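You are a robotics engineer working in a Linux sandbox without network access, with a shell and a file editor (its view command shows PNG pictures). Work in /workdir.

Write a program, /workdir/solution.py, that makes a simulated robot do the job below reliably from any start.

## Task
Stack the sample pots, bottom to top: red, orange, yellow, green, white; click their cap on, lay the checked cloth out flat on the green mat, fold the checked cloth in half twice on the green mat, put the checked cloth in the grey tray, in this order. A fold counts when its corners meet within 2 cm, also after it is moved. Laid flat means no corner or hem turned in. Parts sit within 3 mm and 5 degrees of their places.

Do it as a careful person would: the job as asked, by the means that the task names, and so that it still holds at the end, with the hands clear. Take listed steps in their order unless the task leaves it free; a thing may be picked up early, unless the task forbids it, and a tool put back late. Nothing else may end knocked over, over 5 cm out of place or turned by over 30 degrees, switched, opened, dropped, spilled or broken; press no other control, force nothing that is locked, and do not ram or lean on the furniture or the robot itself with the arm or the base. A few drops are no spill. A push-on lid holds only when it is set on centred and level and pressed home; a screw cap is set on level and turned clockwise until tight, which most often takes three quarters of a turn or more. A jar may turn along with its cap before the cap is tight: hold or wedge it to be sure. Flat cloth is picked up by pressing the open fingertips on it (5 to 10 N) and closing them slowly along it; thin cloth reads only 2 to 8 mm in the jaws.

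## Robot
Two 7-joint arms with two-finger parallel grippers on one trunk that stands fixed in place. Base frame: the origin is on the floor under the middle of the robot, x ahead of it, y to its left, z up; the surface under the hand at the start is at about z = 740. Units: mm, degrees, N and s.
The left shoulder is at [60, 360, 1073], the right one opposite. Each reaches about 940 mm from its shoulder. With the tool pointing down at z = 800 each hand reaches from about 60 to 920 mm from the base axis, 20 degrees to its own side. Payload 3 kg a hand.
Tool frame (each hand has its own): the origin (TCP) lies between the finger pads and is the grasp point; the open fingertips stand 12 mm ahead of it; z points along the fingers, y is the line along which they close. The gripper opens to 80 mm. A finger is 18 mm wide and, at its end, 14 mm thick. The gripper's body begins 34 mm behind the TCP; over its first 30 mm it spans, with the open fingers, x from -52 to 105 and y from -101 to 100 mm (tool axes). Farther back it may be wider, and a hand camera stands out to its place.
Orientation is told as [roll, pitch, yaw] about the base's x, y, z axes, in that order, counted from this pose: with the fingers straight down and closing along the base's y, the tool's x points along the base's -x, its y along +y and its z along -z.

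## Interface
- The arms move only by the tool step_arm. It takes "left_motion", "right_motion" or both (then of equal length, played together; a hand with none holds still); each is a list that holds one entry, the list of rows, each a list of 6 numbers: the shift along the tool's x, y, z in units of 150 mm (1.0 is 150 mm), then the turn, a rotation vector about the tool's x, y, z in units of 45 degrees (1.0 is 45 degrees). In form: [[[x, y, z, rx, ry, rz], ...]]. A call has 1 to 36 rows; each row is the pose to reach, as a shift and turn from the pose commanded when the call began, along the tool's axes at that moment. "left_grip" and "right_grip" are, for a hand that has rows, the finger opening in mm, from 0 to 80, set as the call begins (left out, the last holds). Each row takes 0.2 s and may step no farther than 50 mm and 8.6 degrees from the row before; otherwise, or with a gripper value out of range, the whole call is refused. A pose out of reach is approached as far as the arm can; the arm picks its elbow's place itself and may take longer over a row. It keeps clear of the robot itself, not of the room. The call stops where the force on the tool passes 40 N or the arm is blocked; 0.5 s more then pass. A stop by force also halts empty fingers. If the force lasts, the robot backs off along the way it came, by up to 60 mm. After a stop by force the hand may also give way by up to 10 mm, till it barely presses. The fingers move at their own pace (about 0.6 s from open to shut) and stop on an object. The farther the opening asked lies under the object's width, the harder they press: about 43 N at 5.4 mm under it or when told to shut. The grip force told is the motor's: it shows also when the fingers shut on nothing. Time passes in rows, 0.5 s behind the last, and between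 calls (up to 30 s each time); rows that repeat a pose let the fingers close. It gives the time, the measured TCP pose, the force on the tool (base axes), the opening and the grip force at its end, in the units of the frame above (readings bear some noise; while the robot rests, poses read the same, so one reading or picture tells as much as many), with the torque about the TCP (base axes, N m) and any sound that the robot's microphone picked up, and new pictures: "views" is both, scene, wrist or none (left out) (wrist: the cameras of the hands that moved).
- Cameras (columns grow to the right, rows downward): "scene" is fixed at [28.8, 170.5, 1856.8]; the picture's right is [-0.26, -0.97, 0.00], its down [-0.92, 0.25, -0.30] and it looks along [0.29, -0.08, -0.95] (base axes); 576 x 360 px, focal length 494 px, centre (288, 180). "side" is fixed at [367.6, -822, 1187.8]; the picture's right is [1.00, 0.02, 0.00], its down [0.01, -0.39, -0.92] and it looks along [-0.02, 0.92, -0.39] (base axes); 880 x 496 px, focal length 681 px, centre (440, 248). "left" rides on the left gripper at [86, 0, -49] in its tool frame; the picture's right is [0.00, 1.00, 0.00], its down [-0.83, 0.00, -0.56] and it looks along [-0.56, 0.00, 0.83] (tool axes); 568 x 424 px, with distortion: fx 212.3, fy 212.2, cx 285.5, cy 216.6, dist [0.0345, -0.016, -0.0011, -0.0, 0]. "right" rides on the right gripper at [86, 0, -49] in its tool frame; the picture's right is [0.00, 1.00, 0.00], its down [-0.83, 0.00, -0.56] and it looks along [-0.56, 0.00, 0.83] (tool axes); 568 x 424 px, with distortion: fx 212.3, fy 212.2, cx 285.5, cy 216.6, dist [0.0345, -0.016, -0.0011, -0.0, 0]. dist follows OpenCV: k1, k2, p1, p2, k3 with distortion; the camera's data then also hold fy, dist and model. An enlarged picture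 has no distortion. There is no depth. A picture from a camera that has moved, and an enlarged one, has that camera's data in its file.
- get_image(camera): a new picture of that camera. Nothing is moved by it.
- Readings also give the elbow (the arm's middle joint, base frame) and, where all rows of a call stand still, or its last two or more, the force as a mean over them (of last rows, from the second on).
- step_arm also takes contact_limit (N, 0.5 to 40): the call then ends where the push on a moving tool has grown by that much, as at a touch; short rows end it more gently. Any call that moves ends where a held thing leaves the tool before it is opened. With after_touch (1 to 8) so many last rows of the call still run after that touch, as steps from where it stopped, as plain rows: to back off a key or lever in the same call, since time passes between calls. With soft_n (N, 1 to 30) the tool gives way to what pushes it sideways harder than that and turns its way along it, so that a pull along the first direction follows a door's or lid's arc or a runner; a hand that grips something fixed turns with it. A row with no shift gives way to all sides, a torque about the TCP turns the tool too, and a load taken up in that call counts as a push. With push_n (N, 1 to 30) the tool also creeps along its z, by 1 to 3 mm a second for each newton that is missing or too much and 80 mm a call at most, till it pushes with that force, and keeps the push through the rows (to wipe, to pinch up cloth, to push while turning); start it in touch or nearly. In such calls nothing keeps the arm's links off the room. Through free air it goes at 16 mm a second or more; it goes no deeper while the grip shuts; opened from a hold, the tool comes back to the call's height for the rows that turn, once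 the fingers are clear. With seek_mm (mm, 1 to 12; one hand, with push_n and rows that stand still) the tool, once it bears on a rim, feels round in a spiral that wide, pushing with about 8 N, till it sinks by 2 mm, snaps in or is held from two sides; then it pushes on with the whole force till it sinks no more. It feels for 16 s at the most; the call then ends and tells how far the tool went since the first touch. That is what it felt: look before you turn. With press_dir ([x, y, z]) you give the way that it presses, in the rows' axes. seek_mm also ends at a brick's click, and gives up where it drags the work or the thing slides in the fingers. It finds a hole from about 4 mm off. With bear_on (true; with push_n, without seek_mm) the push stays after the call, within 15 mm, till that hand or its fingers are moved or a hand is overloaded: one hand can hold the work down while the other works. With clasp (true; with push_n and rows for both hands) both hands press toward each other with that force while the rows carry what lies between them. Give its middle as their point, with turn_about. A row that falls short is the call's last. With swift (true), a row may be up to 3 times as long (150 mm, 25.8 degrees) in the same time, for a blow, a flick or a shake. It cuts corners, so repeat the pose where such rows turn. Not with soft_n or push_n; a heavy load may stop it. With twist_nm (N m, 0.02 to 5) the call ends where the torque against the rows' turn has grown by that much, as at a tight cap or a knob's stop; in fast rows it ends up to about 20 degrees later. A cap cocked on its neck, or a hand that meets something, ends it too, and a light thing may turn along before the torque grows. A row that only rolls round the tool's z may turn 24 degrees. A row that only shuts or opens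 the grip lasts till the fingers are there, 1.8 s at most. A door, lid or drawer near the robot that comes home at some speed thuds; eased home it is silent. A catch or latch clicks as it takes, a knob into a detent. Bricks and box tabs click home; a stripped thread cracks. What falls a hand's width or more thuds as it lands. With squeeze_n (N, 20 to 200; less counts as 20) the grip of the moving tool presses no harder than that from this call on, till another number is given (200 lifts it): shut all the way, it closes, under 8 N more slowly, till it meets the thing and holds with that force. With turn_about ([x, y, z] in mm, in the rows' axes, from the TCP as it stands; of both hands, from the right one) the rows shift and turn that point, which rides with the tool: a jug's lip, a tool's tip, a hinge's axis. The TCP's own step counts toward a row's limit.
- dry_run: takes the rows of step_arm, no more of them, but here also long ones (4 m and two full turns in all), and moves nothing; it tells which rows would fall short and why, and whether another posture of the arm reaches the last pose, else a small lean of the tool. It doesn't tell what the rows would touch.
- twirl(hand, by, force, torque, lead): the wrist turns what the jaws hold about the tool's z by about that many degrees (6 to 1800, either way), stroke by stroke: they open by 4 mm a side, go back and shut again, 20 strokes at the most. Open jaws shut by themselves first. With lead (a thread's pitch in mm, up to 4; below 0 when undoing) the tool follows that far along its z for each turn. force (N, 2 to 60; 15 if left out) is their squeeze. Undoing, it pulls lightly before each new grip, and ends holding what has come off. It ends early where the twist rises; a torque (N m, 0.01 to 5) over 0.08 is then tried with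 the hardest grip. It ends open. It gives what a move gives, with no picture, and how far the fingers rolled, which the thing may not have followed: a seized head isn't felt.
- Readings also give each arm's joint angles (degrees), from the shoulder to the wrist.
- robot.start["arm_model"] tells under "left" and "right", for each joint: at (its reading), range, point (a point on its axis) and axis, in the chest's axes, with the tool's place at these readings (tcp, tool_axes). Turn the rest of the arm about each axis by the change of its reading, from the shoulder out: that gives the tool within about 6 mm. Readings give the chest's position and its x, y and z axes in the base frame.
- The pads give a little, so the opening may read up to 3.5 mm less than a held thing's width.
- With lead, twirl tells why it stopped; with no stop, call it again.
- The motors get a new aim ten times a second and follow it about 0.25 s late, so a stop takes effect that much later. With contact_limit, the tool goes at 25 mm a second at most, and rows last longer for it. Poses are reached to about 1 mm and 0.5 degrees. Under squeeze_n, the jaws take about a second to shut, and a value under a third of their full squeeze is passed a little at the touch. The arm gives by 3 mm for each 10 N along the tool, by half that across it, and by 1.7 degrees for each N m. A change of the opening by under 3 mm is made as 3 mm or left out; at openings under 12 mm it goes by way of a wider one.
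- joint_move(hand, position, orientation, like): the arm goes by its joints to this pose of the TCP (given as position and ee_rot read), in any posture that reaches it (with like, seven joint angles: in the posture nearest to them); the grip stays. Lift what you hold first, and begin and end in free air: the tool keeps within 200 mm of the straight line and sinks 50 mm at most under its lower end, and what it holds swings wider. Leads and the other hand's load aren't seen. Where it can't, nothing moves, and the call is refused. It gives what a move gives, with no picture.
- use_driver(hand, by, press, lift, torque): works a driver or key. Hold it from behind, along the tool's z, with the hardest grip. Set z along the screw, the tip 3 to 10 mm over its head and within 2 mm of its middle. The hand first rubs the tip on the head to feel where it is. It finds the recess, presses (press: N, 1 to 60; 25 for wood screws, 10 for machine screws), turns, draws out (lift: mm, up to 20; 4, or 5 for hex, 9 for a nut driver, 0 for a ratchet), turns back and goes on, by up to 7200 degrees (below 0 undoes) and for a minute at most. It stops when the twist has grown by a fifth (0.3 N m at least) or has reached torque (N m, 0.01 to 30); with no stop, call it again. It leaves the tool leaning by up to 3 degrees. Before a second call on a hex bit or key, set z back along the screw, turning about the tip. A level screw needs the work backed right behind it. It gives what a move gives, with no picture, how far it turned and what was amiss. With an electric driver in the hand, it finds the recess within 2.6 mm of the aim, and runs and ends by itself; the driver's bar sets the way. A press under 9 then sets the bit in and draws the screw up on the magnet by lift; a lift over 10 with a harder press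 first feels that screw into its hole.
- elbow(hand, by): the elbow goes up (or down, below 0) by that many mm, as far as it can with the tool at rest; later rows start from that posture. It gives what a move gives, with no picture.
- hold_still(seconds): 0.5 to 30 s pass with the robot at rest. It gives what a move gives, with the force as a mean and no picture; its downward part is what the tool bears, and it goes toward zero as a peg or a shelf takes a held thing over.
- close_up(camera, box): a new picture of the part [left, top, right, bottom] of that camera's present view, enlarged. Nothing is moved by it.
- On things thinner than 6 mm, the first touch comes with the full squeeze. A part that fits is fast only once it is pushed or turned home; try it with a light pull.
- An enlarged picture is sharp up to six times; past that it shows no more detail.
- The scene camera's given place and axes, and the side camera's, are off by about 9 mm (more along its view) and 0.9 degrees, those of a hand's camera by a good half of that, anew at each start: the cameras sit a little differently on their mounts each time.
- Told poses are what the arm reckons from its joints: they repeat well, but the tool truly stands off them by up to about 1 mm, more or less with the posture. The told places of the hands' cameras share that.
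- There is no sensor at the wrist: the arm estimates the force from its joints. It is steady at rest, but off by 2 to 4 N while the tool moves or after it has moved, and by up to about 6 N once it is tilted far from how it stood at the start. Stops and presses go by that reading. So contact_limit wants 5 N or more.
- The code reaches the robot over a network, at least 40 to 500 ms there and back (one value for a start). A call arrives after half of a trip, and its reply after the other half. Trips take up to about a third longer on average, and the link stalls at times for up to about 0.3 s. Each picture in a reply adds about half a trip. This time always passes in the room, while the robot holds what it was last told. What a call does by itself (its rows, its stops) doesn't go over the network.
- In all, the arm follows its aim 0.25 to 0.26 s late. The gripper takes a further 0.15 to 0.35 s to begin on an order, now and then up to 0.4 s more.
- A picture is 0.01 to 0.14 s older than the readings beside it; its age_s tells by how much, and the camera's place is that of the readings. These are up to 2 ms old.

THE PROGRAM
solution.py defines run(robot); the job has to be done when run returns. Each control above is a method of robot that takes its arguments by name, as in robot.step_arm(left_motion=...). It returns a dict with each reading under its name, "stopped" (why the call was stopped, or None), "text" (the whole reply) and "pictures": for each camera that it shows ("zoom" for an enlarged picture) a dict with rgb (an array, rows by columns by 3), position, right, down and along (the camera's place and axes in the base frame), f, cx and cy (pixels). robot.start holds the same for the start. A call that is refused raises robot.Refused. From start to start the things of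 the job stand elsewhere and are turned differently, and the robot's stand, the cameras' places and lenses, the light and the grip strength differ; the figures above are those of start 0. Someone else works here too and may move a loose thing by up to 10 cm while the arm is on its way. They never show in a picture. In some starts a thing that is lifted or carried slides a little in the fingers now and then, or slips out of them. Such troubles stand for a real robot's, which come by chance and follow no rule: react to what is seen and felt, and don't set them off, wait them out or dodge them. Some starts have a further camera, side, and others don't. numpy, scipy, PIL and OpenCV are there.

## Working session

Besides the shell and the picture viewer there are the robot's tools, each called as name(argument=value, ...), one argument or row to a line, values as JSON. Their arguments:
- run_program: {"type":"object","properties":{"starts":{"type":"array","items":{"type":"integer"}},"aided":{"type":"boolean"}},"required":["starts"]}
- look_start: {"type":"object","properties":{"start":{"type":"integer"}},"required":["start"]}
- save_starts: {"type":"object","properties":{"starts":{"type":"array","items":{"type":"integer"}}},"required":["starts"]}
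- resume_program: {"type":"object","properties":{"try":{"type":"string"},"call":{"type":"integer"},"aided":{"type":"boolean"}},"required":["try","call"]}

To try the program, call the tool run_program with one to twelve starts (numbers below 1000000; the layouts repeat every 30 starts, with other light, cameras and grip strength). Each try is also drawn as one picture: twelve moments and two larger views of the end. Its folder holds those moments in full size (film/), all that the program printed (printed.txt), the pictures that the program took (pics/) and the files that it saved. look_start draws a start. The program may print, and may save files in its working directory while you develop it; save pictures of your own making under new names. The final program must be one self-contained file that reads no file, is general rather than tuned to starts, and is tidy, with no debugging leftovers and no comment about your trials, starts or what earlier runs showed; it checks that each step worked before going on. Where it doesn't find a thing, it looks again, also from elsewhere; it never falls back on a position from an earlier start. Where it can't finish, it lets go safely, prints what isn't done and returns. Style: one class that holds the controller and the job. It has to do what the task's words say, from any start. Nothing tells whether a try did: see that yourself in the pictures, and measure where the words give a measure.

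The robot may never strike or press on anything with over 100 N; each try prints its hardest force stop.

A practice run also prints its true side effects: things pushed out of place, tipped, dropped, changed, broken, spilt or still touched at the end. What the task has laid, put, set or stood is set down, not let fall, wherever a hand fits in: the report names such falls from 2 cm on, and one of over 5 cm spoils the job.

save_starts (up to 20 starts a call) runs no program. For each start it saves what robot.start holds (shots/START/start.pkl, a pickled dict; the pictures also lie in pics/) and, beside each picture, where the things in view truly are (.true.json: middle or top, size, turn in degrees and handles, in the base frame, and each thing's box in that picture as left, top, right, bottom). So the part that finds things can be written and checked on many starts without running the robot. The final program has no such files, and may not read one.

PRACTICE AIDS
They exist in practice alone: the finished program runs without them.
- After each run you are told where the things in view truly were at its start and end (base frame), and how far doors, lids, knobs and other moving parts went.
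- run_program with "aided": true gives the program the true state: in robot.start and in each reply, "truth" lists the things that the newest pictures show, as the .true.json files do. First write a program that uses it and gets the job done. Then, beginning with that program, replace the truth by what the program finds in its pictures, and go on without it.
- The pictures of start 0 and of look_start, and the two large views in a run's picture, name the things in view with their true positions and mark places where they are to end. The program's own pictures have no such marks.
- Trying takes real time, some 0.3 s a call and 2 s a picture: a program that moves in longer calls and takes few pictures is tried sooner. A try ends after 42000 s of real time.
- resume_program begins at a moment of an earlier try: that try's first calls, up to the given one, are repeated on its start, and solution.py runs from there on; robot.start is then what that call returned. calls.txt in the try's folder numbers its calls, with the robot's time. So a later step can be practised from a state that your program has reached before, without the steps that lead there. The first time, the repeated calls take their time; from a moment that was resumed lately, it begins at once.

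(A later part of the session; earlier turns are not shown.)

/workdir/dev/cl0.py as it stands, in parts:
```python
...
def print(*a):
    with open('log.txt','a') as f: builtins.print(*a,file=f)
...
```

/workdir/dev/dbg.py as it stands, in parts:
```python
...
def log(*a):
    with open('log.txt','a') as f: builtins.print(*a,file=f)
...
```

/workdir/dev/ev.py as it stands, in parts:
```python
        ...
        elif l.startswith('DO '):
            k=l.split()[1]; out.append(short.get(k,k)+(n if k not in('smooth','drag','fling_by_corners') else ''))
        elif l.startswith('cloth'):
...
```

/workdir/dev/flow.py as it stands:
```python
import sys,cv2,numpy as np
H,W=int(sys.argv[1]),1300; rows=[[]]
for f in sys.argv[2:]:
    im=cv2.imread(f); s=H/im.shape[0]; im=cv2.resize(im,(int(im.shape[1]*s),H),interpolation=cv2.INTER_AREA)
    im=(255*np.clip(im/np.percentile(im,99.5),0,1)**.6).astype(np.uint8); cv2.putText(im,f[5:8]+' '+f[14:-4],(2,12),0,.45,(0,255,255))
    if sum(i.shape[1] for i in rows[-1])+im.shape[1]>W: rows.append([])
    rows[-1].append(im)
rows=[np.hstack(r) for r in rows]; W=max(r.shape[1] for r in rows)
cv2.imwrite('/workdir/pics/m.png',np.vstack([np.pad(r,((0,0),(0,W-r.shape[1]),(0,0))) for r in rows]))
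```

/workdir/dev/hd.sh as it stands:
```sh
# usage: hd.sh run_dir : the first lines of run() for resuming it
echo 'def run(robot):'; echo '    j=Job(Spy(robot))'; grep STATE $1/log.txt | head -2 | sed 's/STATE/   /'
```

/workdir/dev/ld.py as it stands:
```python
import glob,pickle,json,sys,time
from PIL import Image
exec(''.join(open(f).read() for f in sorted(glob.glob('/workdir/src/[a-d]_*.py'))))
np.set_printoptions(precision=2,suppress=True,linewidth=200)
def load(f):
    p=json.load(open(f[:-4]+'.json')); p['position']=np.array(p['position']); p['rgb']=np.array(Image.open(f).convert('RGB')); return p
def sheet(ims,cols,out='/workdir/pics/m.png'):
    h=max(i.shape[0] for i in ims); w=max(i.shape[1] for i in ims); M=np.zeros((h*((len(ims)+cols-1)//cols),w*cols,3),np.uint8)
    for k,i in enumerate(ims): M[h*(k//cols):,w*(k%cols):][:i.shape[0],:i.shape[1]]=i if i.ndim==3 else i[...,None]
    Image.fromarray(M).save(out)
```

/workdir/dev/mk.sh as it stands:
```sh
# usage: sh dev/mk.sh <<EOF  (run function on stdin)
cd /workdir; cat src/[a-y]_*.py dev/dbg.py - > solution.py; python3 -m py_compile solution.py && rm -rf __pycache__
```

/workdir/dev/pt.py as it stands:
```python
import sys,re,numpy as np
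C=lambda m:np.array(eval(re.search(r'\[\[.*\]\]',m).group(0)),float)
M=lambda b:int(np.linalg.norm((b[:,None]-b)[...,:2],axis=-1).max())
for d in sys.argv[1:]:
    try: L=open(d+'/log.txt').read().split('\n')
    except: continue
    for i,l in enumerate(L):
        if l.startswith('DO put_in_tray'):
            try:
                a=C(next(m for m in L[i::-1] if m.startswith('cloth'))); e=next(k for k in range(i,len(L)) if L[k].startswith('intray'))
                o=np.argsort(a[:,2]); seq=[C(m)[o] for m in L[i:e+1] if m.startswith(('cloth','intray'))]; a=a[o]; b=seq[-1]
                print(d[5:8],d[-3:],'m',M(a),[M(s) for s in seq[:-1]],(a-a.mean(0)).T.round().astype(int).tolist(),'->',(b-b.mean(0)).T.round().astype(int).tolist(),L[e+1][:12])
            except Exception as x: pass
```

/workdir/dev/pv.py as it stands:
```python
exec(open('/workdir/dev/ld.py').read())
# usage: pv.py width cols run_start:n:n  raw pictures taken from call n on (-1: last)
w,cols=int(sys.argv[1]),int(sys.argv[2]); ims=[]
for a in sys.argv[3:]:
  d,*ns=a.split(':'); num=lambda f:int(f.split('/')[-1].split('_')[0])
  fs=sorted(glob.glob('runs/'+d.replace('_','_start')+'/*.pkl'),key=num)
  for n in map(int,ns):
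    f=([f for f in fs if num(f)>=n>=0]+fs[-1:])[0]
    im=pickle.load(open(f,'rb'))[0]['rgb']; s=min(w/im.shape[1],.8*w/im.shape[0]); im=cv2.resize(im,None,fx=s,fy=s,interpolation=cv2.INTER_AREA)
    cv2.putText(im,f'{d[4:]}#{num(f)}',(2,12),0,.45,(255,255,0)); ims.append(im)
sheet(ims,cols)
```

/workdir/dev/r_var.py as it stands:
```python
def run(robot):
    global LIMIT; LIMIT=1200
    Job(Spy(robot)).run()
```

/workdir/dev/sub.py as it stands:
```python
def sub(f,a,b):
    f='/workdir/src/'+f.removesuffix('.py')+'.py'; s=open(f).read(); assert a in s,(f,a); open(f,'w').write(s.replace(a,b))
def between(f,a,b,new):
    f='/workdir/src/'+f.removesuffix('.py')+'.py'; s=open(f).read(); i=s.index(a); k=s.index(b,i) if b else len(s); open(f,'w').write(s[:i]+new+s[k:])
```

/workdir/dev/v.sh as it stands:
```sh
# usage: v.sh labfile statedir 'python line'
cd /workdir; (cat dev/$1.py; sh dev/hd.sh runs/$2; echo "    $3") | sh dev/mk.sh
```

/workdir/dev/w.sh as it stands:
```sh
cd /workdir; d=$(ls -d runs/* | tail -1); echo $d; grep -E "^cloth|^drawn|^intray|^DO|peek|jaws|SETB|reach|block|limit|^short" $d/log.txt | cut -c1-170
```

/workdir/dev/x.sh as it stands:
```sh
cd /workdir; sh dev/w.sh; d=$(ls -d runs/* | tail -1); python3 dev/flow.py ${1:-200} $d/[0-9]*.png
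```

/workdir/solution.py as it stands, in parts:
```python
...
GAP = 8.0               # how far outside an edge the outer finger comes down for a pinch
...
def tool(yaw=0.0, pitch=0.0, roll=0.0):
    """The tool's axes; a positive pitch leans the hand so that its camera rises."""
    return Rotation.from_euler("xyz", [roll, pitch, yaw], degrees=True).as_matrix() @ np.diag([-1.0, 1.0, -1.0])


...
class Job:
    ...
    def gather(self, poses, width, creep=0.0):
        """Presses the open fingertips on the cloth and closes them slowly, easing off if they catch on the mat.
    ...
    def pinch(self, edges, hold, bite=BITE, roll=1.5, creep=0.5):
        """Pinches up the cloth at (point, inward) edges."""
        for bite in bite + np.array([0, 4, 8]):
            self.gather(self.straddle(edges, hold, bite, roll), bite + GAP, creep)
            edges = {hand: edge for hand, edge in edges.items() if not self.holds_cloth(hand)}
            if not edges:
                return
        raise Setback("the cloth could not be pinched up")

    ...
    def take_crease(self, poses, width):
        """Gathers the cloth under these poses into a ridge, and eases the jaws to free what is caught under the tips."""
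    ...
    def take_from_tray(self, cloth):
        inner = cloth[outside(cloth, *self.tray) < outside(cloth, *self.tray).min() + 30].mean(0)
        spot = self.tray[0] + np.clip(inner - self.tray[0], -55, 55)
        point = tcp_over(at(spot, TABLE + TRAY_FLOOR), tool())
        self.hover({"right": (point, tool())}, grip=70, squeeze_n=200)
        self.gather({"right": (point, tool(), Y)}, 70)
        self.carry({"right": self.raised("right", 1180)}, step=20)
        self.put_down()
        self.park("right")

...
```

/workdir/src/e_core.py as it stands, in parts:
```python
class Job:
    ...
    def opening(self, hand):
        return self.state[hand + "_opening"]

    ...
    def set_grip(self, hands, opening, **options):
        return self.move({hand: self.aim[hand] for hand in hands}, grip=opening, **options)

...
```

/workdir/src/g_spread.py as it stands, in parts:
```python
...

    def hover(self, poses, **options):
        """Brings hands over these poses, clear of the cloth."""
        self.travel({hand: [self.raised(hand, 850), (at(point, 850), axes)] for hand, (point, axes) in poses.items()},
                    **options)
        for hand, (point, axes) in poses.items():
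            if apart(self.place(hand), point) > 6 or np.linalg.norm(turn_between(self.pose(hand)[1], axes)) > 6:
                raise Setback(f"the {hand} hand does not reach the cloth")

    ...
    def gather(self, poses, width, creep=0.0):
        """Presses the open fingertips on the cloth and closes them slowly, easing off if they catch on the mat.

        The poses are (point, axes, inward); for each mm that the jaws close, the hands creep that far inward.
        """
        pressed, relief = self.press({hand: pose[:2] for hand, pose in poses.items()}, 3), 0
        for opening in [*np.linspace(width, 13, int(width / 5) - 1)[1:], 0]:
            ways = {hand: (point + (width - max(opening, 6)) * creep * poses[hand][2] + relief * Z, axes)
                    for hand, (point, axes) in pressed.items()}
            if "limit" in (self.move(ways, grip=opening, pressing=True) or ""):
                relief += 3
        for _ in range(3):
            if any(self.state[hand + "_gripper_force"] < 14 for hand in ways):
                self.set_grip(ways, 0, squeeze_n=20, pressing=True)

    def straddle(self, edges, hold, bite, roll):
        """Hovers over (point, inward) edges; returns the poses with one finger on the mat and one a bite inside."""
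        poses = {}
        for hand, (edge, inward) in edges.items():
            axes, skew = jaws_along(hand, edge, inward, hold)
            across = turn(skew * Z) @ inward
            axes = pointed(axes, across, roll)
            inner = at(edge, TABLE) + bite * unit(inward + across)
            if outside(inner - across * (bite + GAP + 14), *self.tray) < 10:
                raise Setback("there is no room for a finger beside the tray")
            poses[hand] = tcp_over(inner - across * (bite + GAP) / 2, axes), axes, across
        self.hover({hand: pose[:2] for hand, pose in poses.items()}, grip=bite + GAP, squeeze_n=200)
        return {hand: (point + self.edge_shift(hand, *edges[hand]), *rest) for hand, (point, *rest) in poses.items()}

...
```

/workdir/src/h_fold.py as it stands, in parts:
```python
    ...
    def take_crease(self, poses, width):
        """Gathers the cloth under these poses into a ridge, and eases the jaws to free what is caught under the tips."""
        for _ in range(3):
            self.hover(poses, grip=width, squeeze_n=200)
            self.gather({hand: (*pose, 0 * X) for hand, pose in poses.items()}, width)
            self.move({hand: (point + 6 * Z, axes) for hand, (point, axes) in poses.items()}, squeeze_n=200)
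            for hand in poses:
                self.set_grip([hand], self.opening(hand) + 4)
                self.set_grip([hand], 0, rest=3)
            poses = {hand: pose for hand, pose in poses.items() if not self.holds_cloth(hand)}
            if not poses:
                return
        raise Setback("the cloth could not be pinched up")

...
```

resume_program(
  try="113_start182",
  call=277,
  aided=true,
)

```text
start 182: the program ran to its end; ended at 802 s after 177 calls; force stops 0; side effects: none; picture: runs/119_start182/film.png
truly, at the start (base frame, mm): red sample pot middle [412.0, -65.0, 760.0], turned -89.0 degrees; orange sample pot middle [296.0, -201.0, 760.0], turned 169.0 degrees; yellow sample pot middle [384.0, -217.0, 760.0], turned -98.0 degrees; green sample pot middle [394.0, -142.0, 760.0], turned -94.0 degrees; white sample pot middle [321.0, -20.0, 760.0], turned 100.0 degrees; black pot cap middle [318.0, -118.0, 748.0], turned -10.0 degrees; checked cloth middle [439.0, 298.0, 764.0], its own corners [[417.0, 273.0, 741.0], [472.0, 198.0, 742.0], [375.0, 268.0, 753.0], [394.0, 463.0, 742.0]], 16% lying open; green mat top [498.0, 295.0, 740.0], turned -90.0 degrees; grey tray top [573.0, -145.0, 744.0], turned -90.0 degrees; grey tray middle [573.0, -145.0, 755.0], turned -90.0 degrees
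truly, at the end (base frame, mm): red sample pot middle [751.0, -217.0, 760.0], turned -168.0 degrees; orange sample pot middle [752.0, -217.0, 794.0], turned 105.0 degrees; yellow sample pot middle [751.0, -217.0, 828.0], turned -178.0 degrees; green sample pot middle [751.0, -216.0, 862.0], turned -145.0 degrees; white sample pot middle [752.0, -216.0, 896.0], turned 49.0 degrees; black pot cap middle [752.0, -216.0, 919.0], turned -60.0 degrees; checked cloth middle [475.0, 269.0, 741.0], its own corners [[658.0, 66.0, 741.0], [305.0, 64.0, 741.0], [294.0, 471.0, 741.0], [644.0, 476.0, 749.0]], 100% lying open; green mat top [498.0, 295.0, 740.0], turned -90.0 degrees; grey tray top [573.0, -145.0, 744.0], turned -90.0 degrees; grey tray middle [573.0, -145.0, 755.0], turned -90.0 degrees
```

```bash
cd /workdir; sh dev/x.sh 230
```

```text
runs/119_start182
cloth 1.028 [417 418 359 356] 0.996 [8, 5, 4] [[303, 66, 748], [654, 69, 742], [647, 480, 743], [301, 464, 758]] 1.0 top758 d[346, 351, 398, 411, 529, 538]
DO u [291.7 480.3 740. ]
DO u [300.3  60.2 740. ]
cloth 1.024 [417 418 356 355] 0.998 [6, 5, 4] [[297, 65, 741], [650, 70, 742], [643, 479, 743], [291, 475, 746]] 1.0 top746 d[352, 353, 409, 410, 539, 541]
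peek u [3 0 2 1] [5. 0. 2. 1.] 528.4
DO lay
cloth 1.015 [421 410 355 358] 0.992 [9, 8, 6] [[658, 69, 744], [305, 65, 741], [297, 468, 747], [645, 475, 742]] 0.98 top751 d[348, 353, 403, 406, 532, 538]
DO u [292.5 472.9 740. ]
DO u [303.1  60.  740. ]
cloth 1.023 [420 415 356 356] 0.996 [8, 7, 5] [[655, 68, 744], [305, 64, 741], [295, 470, 741], [644, 473, 742]] 1.0 top751 d[349, 350, 405, 406, 531, 539]
peek lay30 [2 1 3 0] [0. 0. 1. 3.] 616.8
DO lay
cloth 1.018 [419 410 359 355] 0.995 [8, 4, 4] [[303, 63, 745], [654, 64, 751], [648, 474, 744], [302, 461, 752]] 0.99 top752 d[346, 351, 398, 410, 530, 536]
DO u [294.7 471.2 740. ]
DO u [302.8  56.4 740. ]
cloth 1.02 [418 415 358 355] 0.995 [7, 5, 3] [[304, 61, 741], [653, 67, 751], [645, 475, 744], [298, 467, 745]] 0.99 top751 d[347, 349, 406, 408, 534, 536]
peek lay30 [3 0 2 1] [ 4.  0.  3. 10.] 709.4
DO lay
cloth 1.017 [422 411 354 358] 0.993 [6, 5, 5] [[661, 67, 741], [307, 65, 742], [295, 469, 746], [644, 478, 749]] 0.98 top752 d[349, 354, 404, 411, 533, 543]
DO u [290.4 472.8 740. ]
DO u [304.1  59.5 740. ]
cloth 1.022 [420 415 354 356] 0.997 [6, 5, 4] [[658, 66, 741], [305, 64, 741], [294, 471, 741], [644, 476, 749]] 1.0 top750 d[350, 353, 407, 410, 533, 544]
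peek lay30 [2 1 3 0] [0. 0. 8. 0.] 801.9
```

View /workdir/pics/m.png

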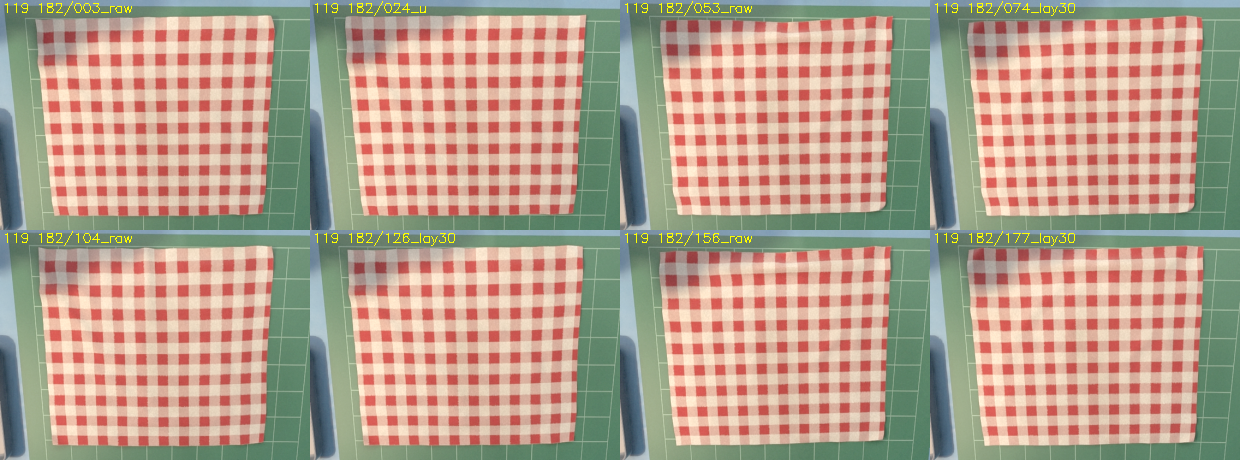

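```bash
cd /workdir; grep -E "^#(44[0-2]|53[5-8]) |^cloth" runs/113_start187/log.txt | grep -A4 -B1 -E "^#(442|538)" | grep -E -B1 "^#(442|538)" | cut -c1-420; grep -E "^#(22[3-5]) " runs/113_start192/log.txt | cut -c1-260;  grep -E "^#(21[3-8]) " runs/113_start189/log.txt | cut -c1-260; grep -E "^#(39[89]|400) " runs/113_start187/log.txt | cut -c1-260; grep -E "^#(19[0-2]) " runs/113_start186/log.txt | cut -c1-260
```

```text
cloth 0.279 [315 352 223 155] 0.64 [106, 93, 59] [[465, 333, 758], [514, 334, 768], [446, 278, 742], [501, 296, 741]] 0.24 top805 d[48, 50, 54, 57, 60, 91]
#442 905.7 hover<straddle r[500.2 172.6 998.7] [  0.   15.1 -10.6] F1.6 o36.7 g0 j3=34 right hand out of reach, : row 3 (row 3: the arm would meet the other arm; short by 17.0 mm and 5.0 degrees) 
--
#537 1099.9 let_go<change_corners r[334.  113.6 880.6] [15.1 -0.1  0. ] F-1.0 o39.8 g0 j3=44 
#538 1106.0 hover<straddle l[373.9 604.8 849.6] [  1.7  25.  160.5] F1.5 o37.1 g0 j3=-19 r[568.5 293.9 851.5] [ -1.   15.  -67.7] F1.2 o37.1 g0 j3=19 right hand out of reach, : row 21 (row 21: the arm is stretched; short by 10.0 mm and 2.0 degrees) 
#223 386.8 gather<pinch l[341.6 510.1 756.5] [  1.9  24.8 151.4] F14.4 o13.0 g2 j3=-9 r[564.6 236.1 755.1] [ -1.7  15.1 -71.9] F7.4 o12.4 g1 j3=12 
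#224 388.1 gather<pinch l[341.9 510.8 756.9] [  1.5  24.9 151.3] F3.1 o3.4 g33 j3=-9 r[564.8 236.3 755.4] [ -1.4  15.2 -71.8] F7.2 o0.0 g24 j3=12 
#225 389.3 hover<straddle r[565.9 235.8 793.5] [ -1.1  15.2 -71.8] F2.0 o41.8 g0 j3=11  stopped in row 3 (left hand): the force on the tool passed its limit at 47 N 
#213 413.8 gather<pinch l[618.4 471.2 753.4] [  1.3   0.4 132.5] F6.0 o13.1 g0 j3=-13 r[588.2  92.8 753.8] [ 1.4 -0.5 36. ] F8.1 o12.6 g0 j3=18 
#214 415.5 gather<pinch l[615.4 468.5 753.5] [  1.3   0.3 132.5] F6.3 o3.6 g3 j3=-13 r[585.7  96.5 753.8] [ 1.6 -0.2 36.1] F8.3 o2.0 g22 j3=18 
#215 416.6 gather<pinch l[615.4 468.6 753.5] [  1.3   0.3 132.5] F6.5 o3.6 g3 j3=-13 r[585.7  96.5 753.8] [ 1.6 -0.2 36.1] F8.4 o2.0 g22 j3=18 
#216 417.6 gather<pinch l[615.4 468.6 753.5] [  1.3   0.3 132.5] F6.5 o3.6 g3 j3=-13 r[585.7  96.5 753.8] [ 1.6 -0.2 36.1] F8.3 o2.0 g22 j3=18 
#217 418.6 gather<pinch l[615.4 468.6 753.5] [  1.3   0.3 132.5] F6.5 o3.6 g4 j3=-13 r[585.7  96.5 753.8] [ 1.6 -0.2 36.1] F8.4 o2.0 g22 j3=18 
#218 424.3 carry<stretch l[ 420.   467.6 1178.6] [ 0.1 15.1 48.1] F-1.0 o3.1 g2 j3=-5 r[ 419.7  118.4 1179.1] [  0.1   0.  130.1] F0.8 o2.0 g22 j3=56 
#398 813.9 gather<pinch l[597.2 388.9 756.3] [ 1.7 25.  95.4] F7.3 o3.5 g4 j3=1 
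#399 818.0 carry<stretch l[ 420.1  522.6 1179.5] [ 0.  15.  90.2] F-1.0 o3.1 g4 j3=-14 r[ 420.9  159.7 1179.3] [15.1 -0.1 -0.1] F1.1 o2.0 g22 j3=40 
#400 821.0 stretch<fling_by_corners l[ 419.4  551.  1179.4] [ 0.1 15.2 90.3] F1.3 o0.0 g18 j3=-16 r[ 420.6  131.1 1179.5] [15.2 -0.1 -0.1] F3.5 o2.0 g22 j3=38  stopped in row 11 (left hand): the held thing left the tool
#190 318.1 gather<pinch l[527.3 336.4 756.1] [  1.4  24.6 100.6] F8.9 o2.6 g4 j3=10 
#191 322.0 carry<stretch l[ 418.7  434.8 1179. ] [-0.1 14.8 90.1] F-1.6 o2.1 g4 j3=-6 r[ 419.5  103.5 1179.5] [14.8  0.  -0.2] F-1.2 o3.1 g3 j3=36 
#192 325.7 stretch<fling_by_corners l[ 419.7  482.6 1180.2] [-0.1 14.9 90. ] F-0.1 o0.5 g0 j3=-10 r[ 419.8   57.5 1179.5] [14.9  0.  -0.1] F-0.6 o3.1 g3 j3=32 stopped in row 17 (left hand): the held thing left the tool
```

```bash
cd /workdir; cat > dev/gg.py <<'E'
import sys,re,collections
R=collections.Counter(); ex=[]
for d in sys.argv[1:]:
    cur={}
    for l in open(d+'/log.txt'):
        if not l.startswith('#'): continue
        f=l.split()[2]
        if f.startswith(('gather<','take_crease<')):
            for h,o,g in re.findall(r' ([lr])\[[^\]]*\] \[[^\]]*\] F\S+ o(\S+) g(\S+)',l):
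                if float(o)<11: cur.setdefault(h,[]).append((f,float(o),int(g)))
        else:
            for h,v in cur.items():
                k=v[0][0][7:]; R[k,'empty' if v[-1][1]<.6 else 'ok' if v[0][2]>=14 else 'fixed' if v[-1][2]>=14 else 'weak']+=1
                if v[0][2]<14 and v[-1][1]>.6: ex.append(k[0]+' '+' '.join(f'{o}g{g}' for _,o,g in v))
            cur={}
print(R); print(' | '.join(ex[:40]))
E
python3 dev/gg.py runs/113_*
```

```text
Counter({('pinch', 'ok'): 88, ('pinch', 'fixed'): 71, ('pinch', 'weak'): 27, ('take_crease', 'ok'): 19, ('take_crease', 'fixed'): 16, ('pinch', 'empty'): 2})
p 4.8g7 3.2g20 | p 5.3g7 2.3g19 | p 4.1g5 2.5g20 | p 6.2g7 4.6g19 | p 3.4g4 2.5g17 | p 4.0g3 2.5g17 | p 4.0g6 1.9g16 | p 4.0g4 1.9g17 | p 2.5g5 1.9g17 | p 4.0g6 2.5g17 | p 3.4g4 2.8g17 | p 4.3g4 2.5g17 | t 4.0g4 3.4g15 3.1g27 6.2g0 2.8g27 | p 4.7g3 2.5g16 | p 4.7g5 2.5g16 | p 4.7g4 1.9g16 | p 3.1g4 2.5g15 | p 4.7g5 3.4g15 | p 3.1g4 2.2g17 | p 4.7g5 2.8g16 | p 2.8g4 2.5g15 | p 3.1g4 2.8g15 | p 4.3g6 2.8g17 | p 4.4g4 1.8g21 | p 4.8g7 2.5g22 | p 4.6g5 1.8g22 | p 3.0g6 2.5g20 | p 3.7g7 3.2g19 | p 3.1g3 3.1g4 3.1g4 3.1g3 | p 2.6g4 2.6g4 2.6g4 2.6g4 | p 3.9g3 3.9g2 3.9g3 3.9g3 | p 2.3g4 2.1g4 2.1g4 2.1g4 | p 3.1g4 3.1g4 3.1g4 3.1g4 | t 9.9g2 3.1g6 3.1g6 3.1g5 3.1g6 3.1g6 8.1g0 2.6g20 | t 4.7g6 4.7g6 4.7g6 4.7g5 3.4g3 6.8g0 2.6g18 | p 3.1g3 3.1g3 3.1g3 3.1g4 | p 5.1g5 5.1g4 5.1g4 5.1g5 | p 3.1g6 3.1g5 3.1g6 3.1g6 | p 2.7g3 2.7g3 2.7g3 2.7g3 | p 10.9g0 2.3g5 2.3g5 2.3g5 2.3g5
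```

```bash
cd /workdir; python3 - <<'E'
exec(open('dev/sub.py').read())
between('g_spread','''        for _ in range(3):
            if any(self.state''','''    def straddle''','''        if any(map(self.grips_weakly, ways)):
            self.set_grip(ways, 0, squeeze_n=20, pressing=True)
        for hand in filter(self.grips_weakly, ways):
            self.regrip(hand)

''')
sub('g_spread','''    def hover(self''','''    def grips_weakly(self, hand):
        return self.state[hand + "_gripper_force"] < 12

    def regrip(self, hand):
        self.set_grip([hand], self.opening(hand) + 4, squeeze_n=200, pressing=True)
        self.set_grip([hand], 0, rest=3, pressing=True)

    def hover(self''')
sub('h_fold','''                self.set_grip([hand], self.opening(hand) + 4)
                self.set_grip([hand], 0, rest=3)
''','''                self.regrip(hand)
''')
E
sh dev/v.sh lab_j 113_start182 'c=j.overview(); [j.uncurl(*near_tip(c,s)) for s in (1,-1)]; globals()["LIMIT"]=760; j.fold_cloth()'
```

```text
(no output)
```

resume_program(
  try="113_start182",
  call=277,
  aided=true,
)

```text
start 182: the program crashed; ended at 810 s after 179 calls; force stops 0; side effects: checked cloth is still touched; picture: runs/120_start182/film.png
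truly, at the start (base frame, mm): red sample pot middle [412.0, -65.0, 760.0], turned -89.0 degrees; orange sample pot middle [296.0, -201.0, 760.0], turned 169.0 degrees; yellow sample pot middle [384.0, -217.0, 760.0], turned -98.0 degrees; green sample pot middle [394.0, -142.0, 760.0], turned -94.0 degrees; white sample pot middle [321.0, -20.0, 760.0], turned 100.0 degrees; black pot cap middle [318.0, -118.0, 748.0], turned -10.0 degrees; checked cloth middle [439.0, 298.0, 764.0], its own corners [[417.0, 273.0, 741.0], [472.0, 198.0, 742.0], [375.0, 268.0, 753.0], [394.0, 463.0, 742.0]], 16% lying open; green mat top [498.0, 295.0, 740.0], turned -90.0 degrees; grey tray top [573.0, -145.0, 744.0], turned -90.0 degrees; grey tray middle [573.0, -145.0, 755.0], turned -90.0 degrees
truly, at the end (base frame, mm): red sample pot middle [751.0, -217.0, 760.0], turned -168.0 degrees; orange sample pot middle [752.0, -217.0, 794.0], turned 105.0 degrees; yellow sample pot middle [751.0, -217.0, 828.0], turned -178.0 degrees; green sample pot middle [751.0, -216.0, 862.0], turned -145.0 degrees; white sample pot middle [752.0, -216.0, 896.0], turned 49.0 degrees; black pot cap middle [752.0, -216.0, 919.0], turned -60.0 degrees; checked cloth middle [374.0, 280.0, 752.0], its own corners [[287.0, 430.0, 769.0], [433.0, 134.0, 741.0], [413.0, 180.0, 741.0], [386.0, 441.0, 741.0]], 39% lying open; green mat top [498.0, 295.0, 740.0], turned -90.0 degrees; grey tray top [573.0, -145.0, 744.0], turned -90.0 degrees; yellow t-shirt middle [392.0, 744.0, 770.0], its own corners (two of the hem, then the upper outer ends) [[314.0, 765.0, 742.0], [380.0, 716.0, 744.0], [379.0, 659.0, 741.0], [337.0, 834.0, 741.0]], the middle of its top edge [490.0, 720.0, 749.0], 17%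 lying open; grey tray middle [573.0, -145.0, 755.0], turned -90.0 degrees
Traceback (most recent call last):
  File "solution.py", line 1517, in run
    c=j.overview(); [j.uncurl(*near_tip(c,s)) for s in (1,-1)]; globals()["LIMIT"]=760; j.fold_cloth()
                                                                                        ~~~~~~~~~~~~^^
  File "solution.py", line 1427, in w
    r=f(self,*a,**k)
  File "solution.py", line 1347, in fold_cloth
    if self.tend_cloth():
       ~~~~~~~~~~~~~~~^^
  File "solution.py", line 1426, in w
    if before: before(self,*a,**k)
               ~~~~~~^^^^^^^^^^^^^
  File "solution.py", line 1449, in overdue
    if j.robot.t>LIMIT: raise GiveUp('practice time is over')
                        ^^^^^^^^^^^^^^^^^^^^^^^^^^^^^^^^^^^^^
<run_path>.GiveUp: practice time is over
```

```bash
cd /workdir; sh dev/w.sh; python3 dev/pt.py runs/120_*; python3 dev/gg.py runs/120_*
```

```text
runs/120_start182
cloth 1.028 [417 418 359 356] 0.996 [8, 5, 4] [[303, 66, 748], [654, 69, 742], [647, 480, 743], [301, 464, 758]] 1.0 top758 d[346, 351, 398, 411, 529, 538]
DO u [291.7 480.3 740. ]
DO u [300.3  60.2 740. ]
DO fold_cloth
cloth 1.024 [417 418 357 355] 0.997 [6, 5, 4] [[296, 64, 741], [650, 70, 742], [643, 479, 743], [292, 475, 745]] 1.0 top746 d[351, 354, 409, 411, 540, 540]
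DO fold_first
drawn 1.5852944042764392
jaws 2.3 2.5
peek pinched [311 271 757] [[282, 104, 741], [637, 88, 742], [646, 460, 743], [293, 460, 745]] 0.9 top760 d[353, 355, 356, 372, 506, 509]
peek hang [209  90 882] [[191, 64, 692], [202, 419, 682], [171, 427, 691], [183, 76, 686]] 0.09 top886 d[15, 33, 343, 351, 355, 363]
cloth 0.526 [211 211 366 359] 0.992 [11, 6, 4] [[280, 281, 741], [606, 426, 741], [613, 426, 744], [287, 295, 746]] 0.51 top755 d[7, 16, 344, 351, 356, 363]
shortfall 10.9
shortfall 3.9
DO fold_second
drawn [-0.   4.9]
drawn [1.9 8. ]
drawn [ 5.3 12.7]
drawn [ 8.9 16.7]
jaws 4.6 4.1
peek pinched [466 321 758] [[316, 267, 741], [598, 391, 741], [598, 391, 744], [326, 281, 747]] 0.44 top786 d[3, 18, 293, 293, 308, 308]
peek hang [209 236 854] [[184, 249, 687], [206, 250, 694], [209, 259, 700], [182, 261, 710]] 0.07 top865 d[11, 23, 26, 28, 29, 30]
cloth 0.275 [215 212 190 186] 0.988 [15, 5, 3] [[327, 249, 746], [340, 253, 742], [348, 261, 741], [349, 262, 750]] 0.27 top769 d[9, 11, 14, 15, 24, 25]
shortfall 17.0
DO smooth
cloth 0.275 [215 213 190 186] 0.988 [15, 4, 3] [[327, 249, 746], [340, 253, 742], [348, 261, 741], [349, 262, 750]] 0.27 top769 d[9, 11, 14, 15, 24, 25]
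shortfall 17.0
DO shake_out
cloth 0.189 [195 164 142 189] 0.918 [22, 9, 9] [[567, 412, 743], [575, 387, 743], [608, 452, 743], [587, 408, 744]] 0.19 top802 d[20, 24, 26, 48, 57, 72]
DO fling_by_corners
DO take_second_corner
cloth 0.196 [392 168 254 127] 0.531 [95, 45, 44] [[706, 522, 774], [569, 281, 741], [536, 416, 741], [748, 512, 753]] 0.3 top800 d[48, 138, 203, 233, 279, 292]
Counter({('take_crease', 'fixed'): 3, ('pinch', 'fixed'): 2, ('take_crease', 'ok'): 1})
t 2.8g10 2.5g18 2.3g31 | t 4.1g5 2.5g19 2.3g31 | t 5.5g6 4.4g20 3.9g30 | p 6.2g9 3.0g21 | p 10.6g7 3.2g31
```

```bash
cd /workdir; grep -E "gather<take|press<gather|take_crease<" runs/120_*/log.txt | head -21 | sed 's/ j3=[-0-9]*//g; s/stopped in.*//' | awk '{$2="";$3="";print}' | cut -c1-150; python3 dev/f1.py runs/113_* runs/120_*; ls runs/120_*/*.pkl | tr '\n' ' ' | sed 's/runs.120_start182.//g'; python3 dev/flow.py 250 runs/120_*/[0-9]*pinched.png runs/120_*/*_r.png runs/120_*/*_l.png; cp pics/m.png pics/m1.png; python3 dev/pv.py 330 4 120_182:68:111
```

```text
#26   l[630.6 275.9 766. ] [0.1 0. 1. ] F1.0 o55.4 g0 r[311.6 271.1 765.8] [-0.1 -0.1 0.9] F0.2 o55.0 g0
#27   l[630.9 275.3 753.5] [0.1 0. 1. ] F0.7 o55.4 g0
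#28   r[312.4 271.1 754.1] [-0.1 -0.1 0.9] F1.5 o55.0 g0
#29   l[630.9 275.6 753. ] [ 0. -0.1 1. ] F5.6 o55.4 g0 r[312.2 272.3 753.7] [ 0. -0.2 0.9] F8.4 o55.0 g0
#30   l[631. 275.9 753. ] [0. 0. 1.] F6.2 o49.9 g0 r[312.3 272.8 753.7] [ 0.2 -0.2 0.8] F7.2 o49.9 g0
#31   l[631.5 275.7 753. ] [ 0. -0.4 1. ] F6.3 o46.0 g0 r[312.1 272.7 753.7] [0.2 0.2 0.9] F6.2 o45.1 g0
#32   l[631.4 275.9 753. ] [0. 0. 1.] F6.6 o40.9 g0 r[312.2 272.8 753.7] [0.2 0.1 0.9] F6.2 o41.4 g0
#33   l[631.2 275.7 753. ] [0. 0. 1.1] F7.0 o36.1 g0 r[311.9 272.5 753.8] [0.3 0.1 0.8] F5.9 o36.3 g0
#34   l[631.5 275.7 753. ] [ 0. -0.3 0.6] F5.5 o31.1 g0 r[312. 272.9 753.8] [0.1 0. 0.8] F6.6 o32.0 g0
#35   l[631.3 275.7 753. ] [ 0. -0.2 0.7] F6.1 o27.1 g0 r[312.1 273.4 753.5] [0.3 0. 0.8] F6.5 o27.1 g0
#36   l[631. 276.4 753. ] [-0.1 -0.3 0.8] F5.6 o22.5 g0 r[312.3 273.1 753.5] [ 0.3 -0.1 0.8] F6.6 o21.6 g0
#37   l[631.6 276.7 753. ] [-0.1 -0.3 0.9] F6.4 o17.0 g0 r[312.2 273. 753.5] [ 0. -0.2 0.7] F6.9 o17.9 g0
#38   l[631.4 276.4 753. ] [-0.1 -0.3 1. ] F4.5 o11.0 g1 r[312.2 273.1 753.5] [0. 0. 0.7] F7.6 o13.1 g0
#39   l[631.4 276.4 753. ] [-0.1 -0.2 0.6] F6.2 o2.8 g10 r[312.2 273.2 753.5] [ 0.3 -0.1 0.7] F7.6 o4.1 g5
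#40   l[631.7 276.4 753. ] [-0.1 -0.1 0.7] F6.7 o2.5 g18 r[312.3 273.2 753.5] [ 0.2 -0.1 0.6] F7.5 o2.5 g19
#41   l[630.8 276.5 757.7] [-0.1 -0.1 0.7] F1.1 o2.3 g31 r[311.3 271.4 757.3] [ 0.2 -0.1 0.6] F-0.5 o2.3 g31
#67   r[520.7 188.6 768. ] [ -0.1 -7.2 113.2] F-0.4 o52.4 g0
#68   r[520.1 189.2 755.6] [ -0.1 -7.1 113.2] F0.3 o52.4 g0
#69   r[520.4 187.8 754.9] [ -0.1 -7.2 113.2] F6.0 o51.3 g0
#70   r[521. 187.9 754.9] [ -0.2 -7.3 113.7] F6.5 o46.7 g0
#71   r[520.6 187.6 754.8] [ 0.1 -7. 113.7] F6.7 o41.6 g0
order: far-left near-left (top half), far-right near-right (bottom half); end = top minus bottom (along, across) far; near
113 182 shear 9 z [ 3 18  2  8] L [205 193 206 205] 2.3 2.3 [21 17 18 19] end [-2 -3] [-12   6]
113 184 shear 19 z [ 2  8 15 12] L [209 203 200 199] 2.8 2.5 [20 20 27 25] end [ 0 12] [ 5 14]
113 186 shear -13 z [ 1  6  4 14] L [207 200 202 201] 2.6 2.6 [20 30 23 27] end [-3 -4] [ 4 -2]
113 188 shear 1 z [ 6  6  8 10] L [204 206 209 201] 2.3 2.3 [19 18 21 15] end [-5 -1] [-5  1]
113 188 shear 14 z [ 3 13  8  7] L [204 201 205 196] 2.3 2.3 [20 20 21 11] end [-2  0] [-11  11]
113 189 shear 14 z [ 1 17  3  7] L [206 193 202 199] 2.3 2.7 [17 34 17 23] end [-2  2] [-15   9]
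113 190 shear -14 z [ 1  6  1 17] L [207 201 205 198] 2.2 2.5 [21 14 19 18] end [-2 -2] [ 0 -1]
113 192 shear -8 z [6 8 8 8] L [202 201 204 200] 2.4 2.4 [20 16 19 21] end [-5 -5] [ 0 -8]
113 193 shear 1 z [7 7 1 2] L [203 205 203 199] 2.4 2.4 [19 16 18 16] end [-3  1] [-6  3]
113 194 shear 5 z [ 5 11  9  5] L [203 200 200 198] 2.3 2.8 [11 18 28 24] end [ 34 -12] [ 5 -9]
113 194 shear 9 z [ 7  9  6 11] L [204 199 204 199] 2.8 2.3 [37 12 37 13] end [4 1] [-6  8]
120 182 shear 0 z [3 5 2 1] L [203 205 206 206] 2.3 2.5 [19 15 18 40] end [-3  6] [10 12]
002_see_cloth.pkl 003_see_cloth.pkl 023_see_cloth.pkl 024_see_cloth.pkl 063_see_cloth.pkl 064_see_cloth.pkl 086_catch_ridge.pkl 088_catch_ridge.pkl 090_catch_ridge.pkl 092_catch_ridge.pkl 108_see_cloth.pkl 109_see_cloth.pkl 115_see_cloth.pkl 116_see_cloth.pkl 139_see_cloth.pkl 140_see_cloth.pkl 145_edge_shift.pkl 160_see_cloth.pkl 161_see_cloth.pkl 163_edge_shift.pkl 
```

View /workdir/pics/m1.png

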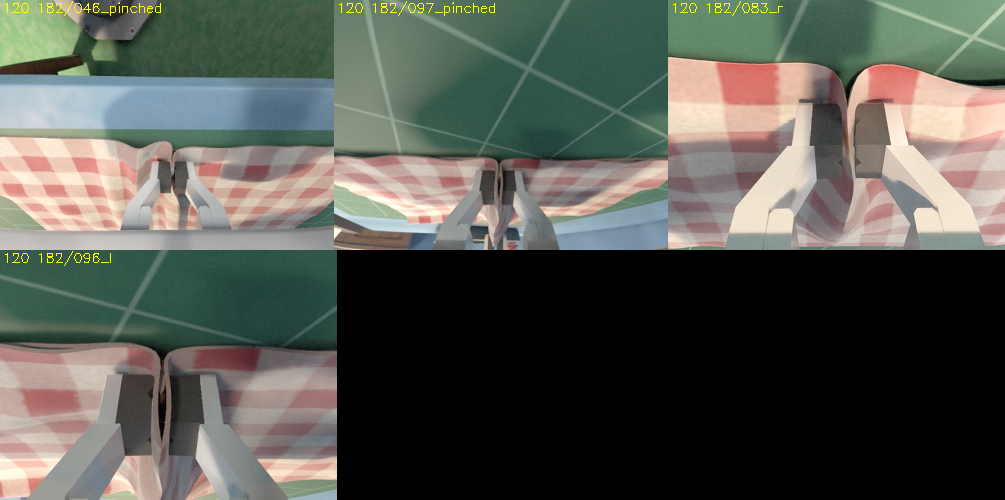

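```bash
cd /workdir; python3 - <<'E'
exec(open('dev/sub.py').read())
sub('g_spread','''        if any(map(self.grips_weakly, ways)):
            self.set_grip(ways, 0, squeeze_n=20, pressing=True)
        for hand in filter(self.grips_weakly, ways):
            self.regrip(hand)
''','')
sub('g_spread','''bite + GAP, creep)
''','''bite + GAP, creep)
            self.set_grip(edges, 0, squeeze_n=20, pressing=True)
            for hand in filter(self.grips_weakly, edges):
                self.regrip(hand)
''')
sub('h_fold','''        self.hover({"right": (point, tool())}, grip=70, squeeze_n=200)
        self.gather({"right": (point, tool(), Y)}, 70)
''','''        self.take_crease({"right": (point, tool())}, 70)
''')
E
sed -i 's/LIMIT=1200/LIMIT=1250/' dev/r_var.py; sh dev/mk.sh < dev/r_var.py; python3 -m pyflakes solution.py 2>&1 | head; sed -i "s/if k not in('smooth'/if k not in('u','smooth'/" dev/ev.py; sed -n '/def pinch(/,/def carry/p' solution.py
```

```text
python3.13: No module named pyflakes
    def pinch(self, edges, hold, bite=BITE, roll=1.5, creep=0.5):
        """Pinches up the cloth at (point, inward) edges."""
        for bite in bite + np.array([0, 4, 8]):
            self.gather(self.straddle(edges, hold, bite, roll), bite + GAP, creep)
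            self.set_grip(edges, 0, squeeze_n=20, pressing=True)
            for hand in filter(self.grips_weakly, edges):
                self.regrip(hand)
            edges = {hand: edge for hand, edge in edges.items() if not self.holds_cloth(hand)}
            if not edges:
                return
        raise Setback("the cloth could not be pinched up")

    def carry(self, ways, **options):
```

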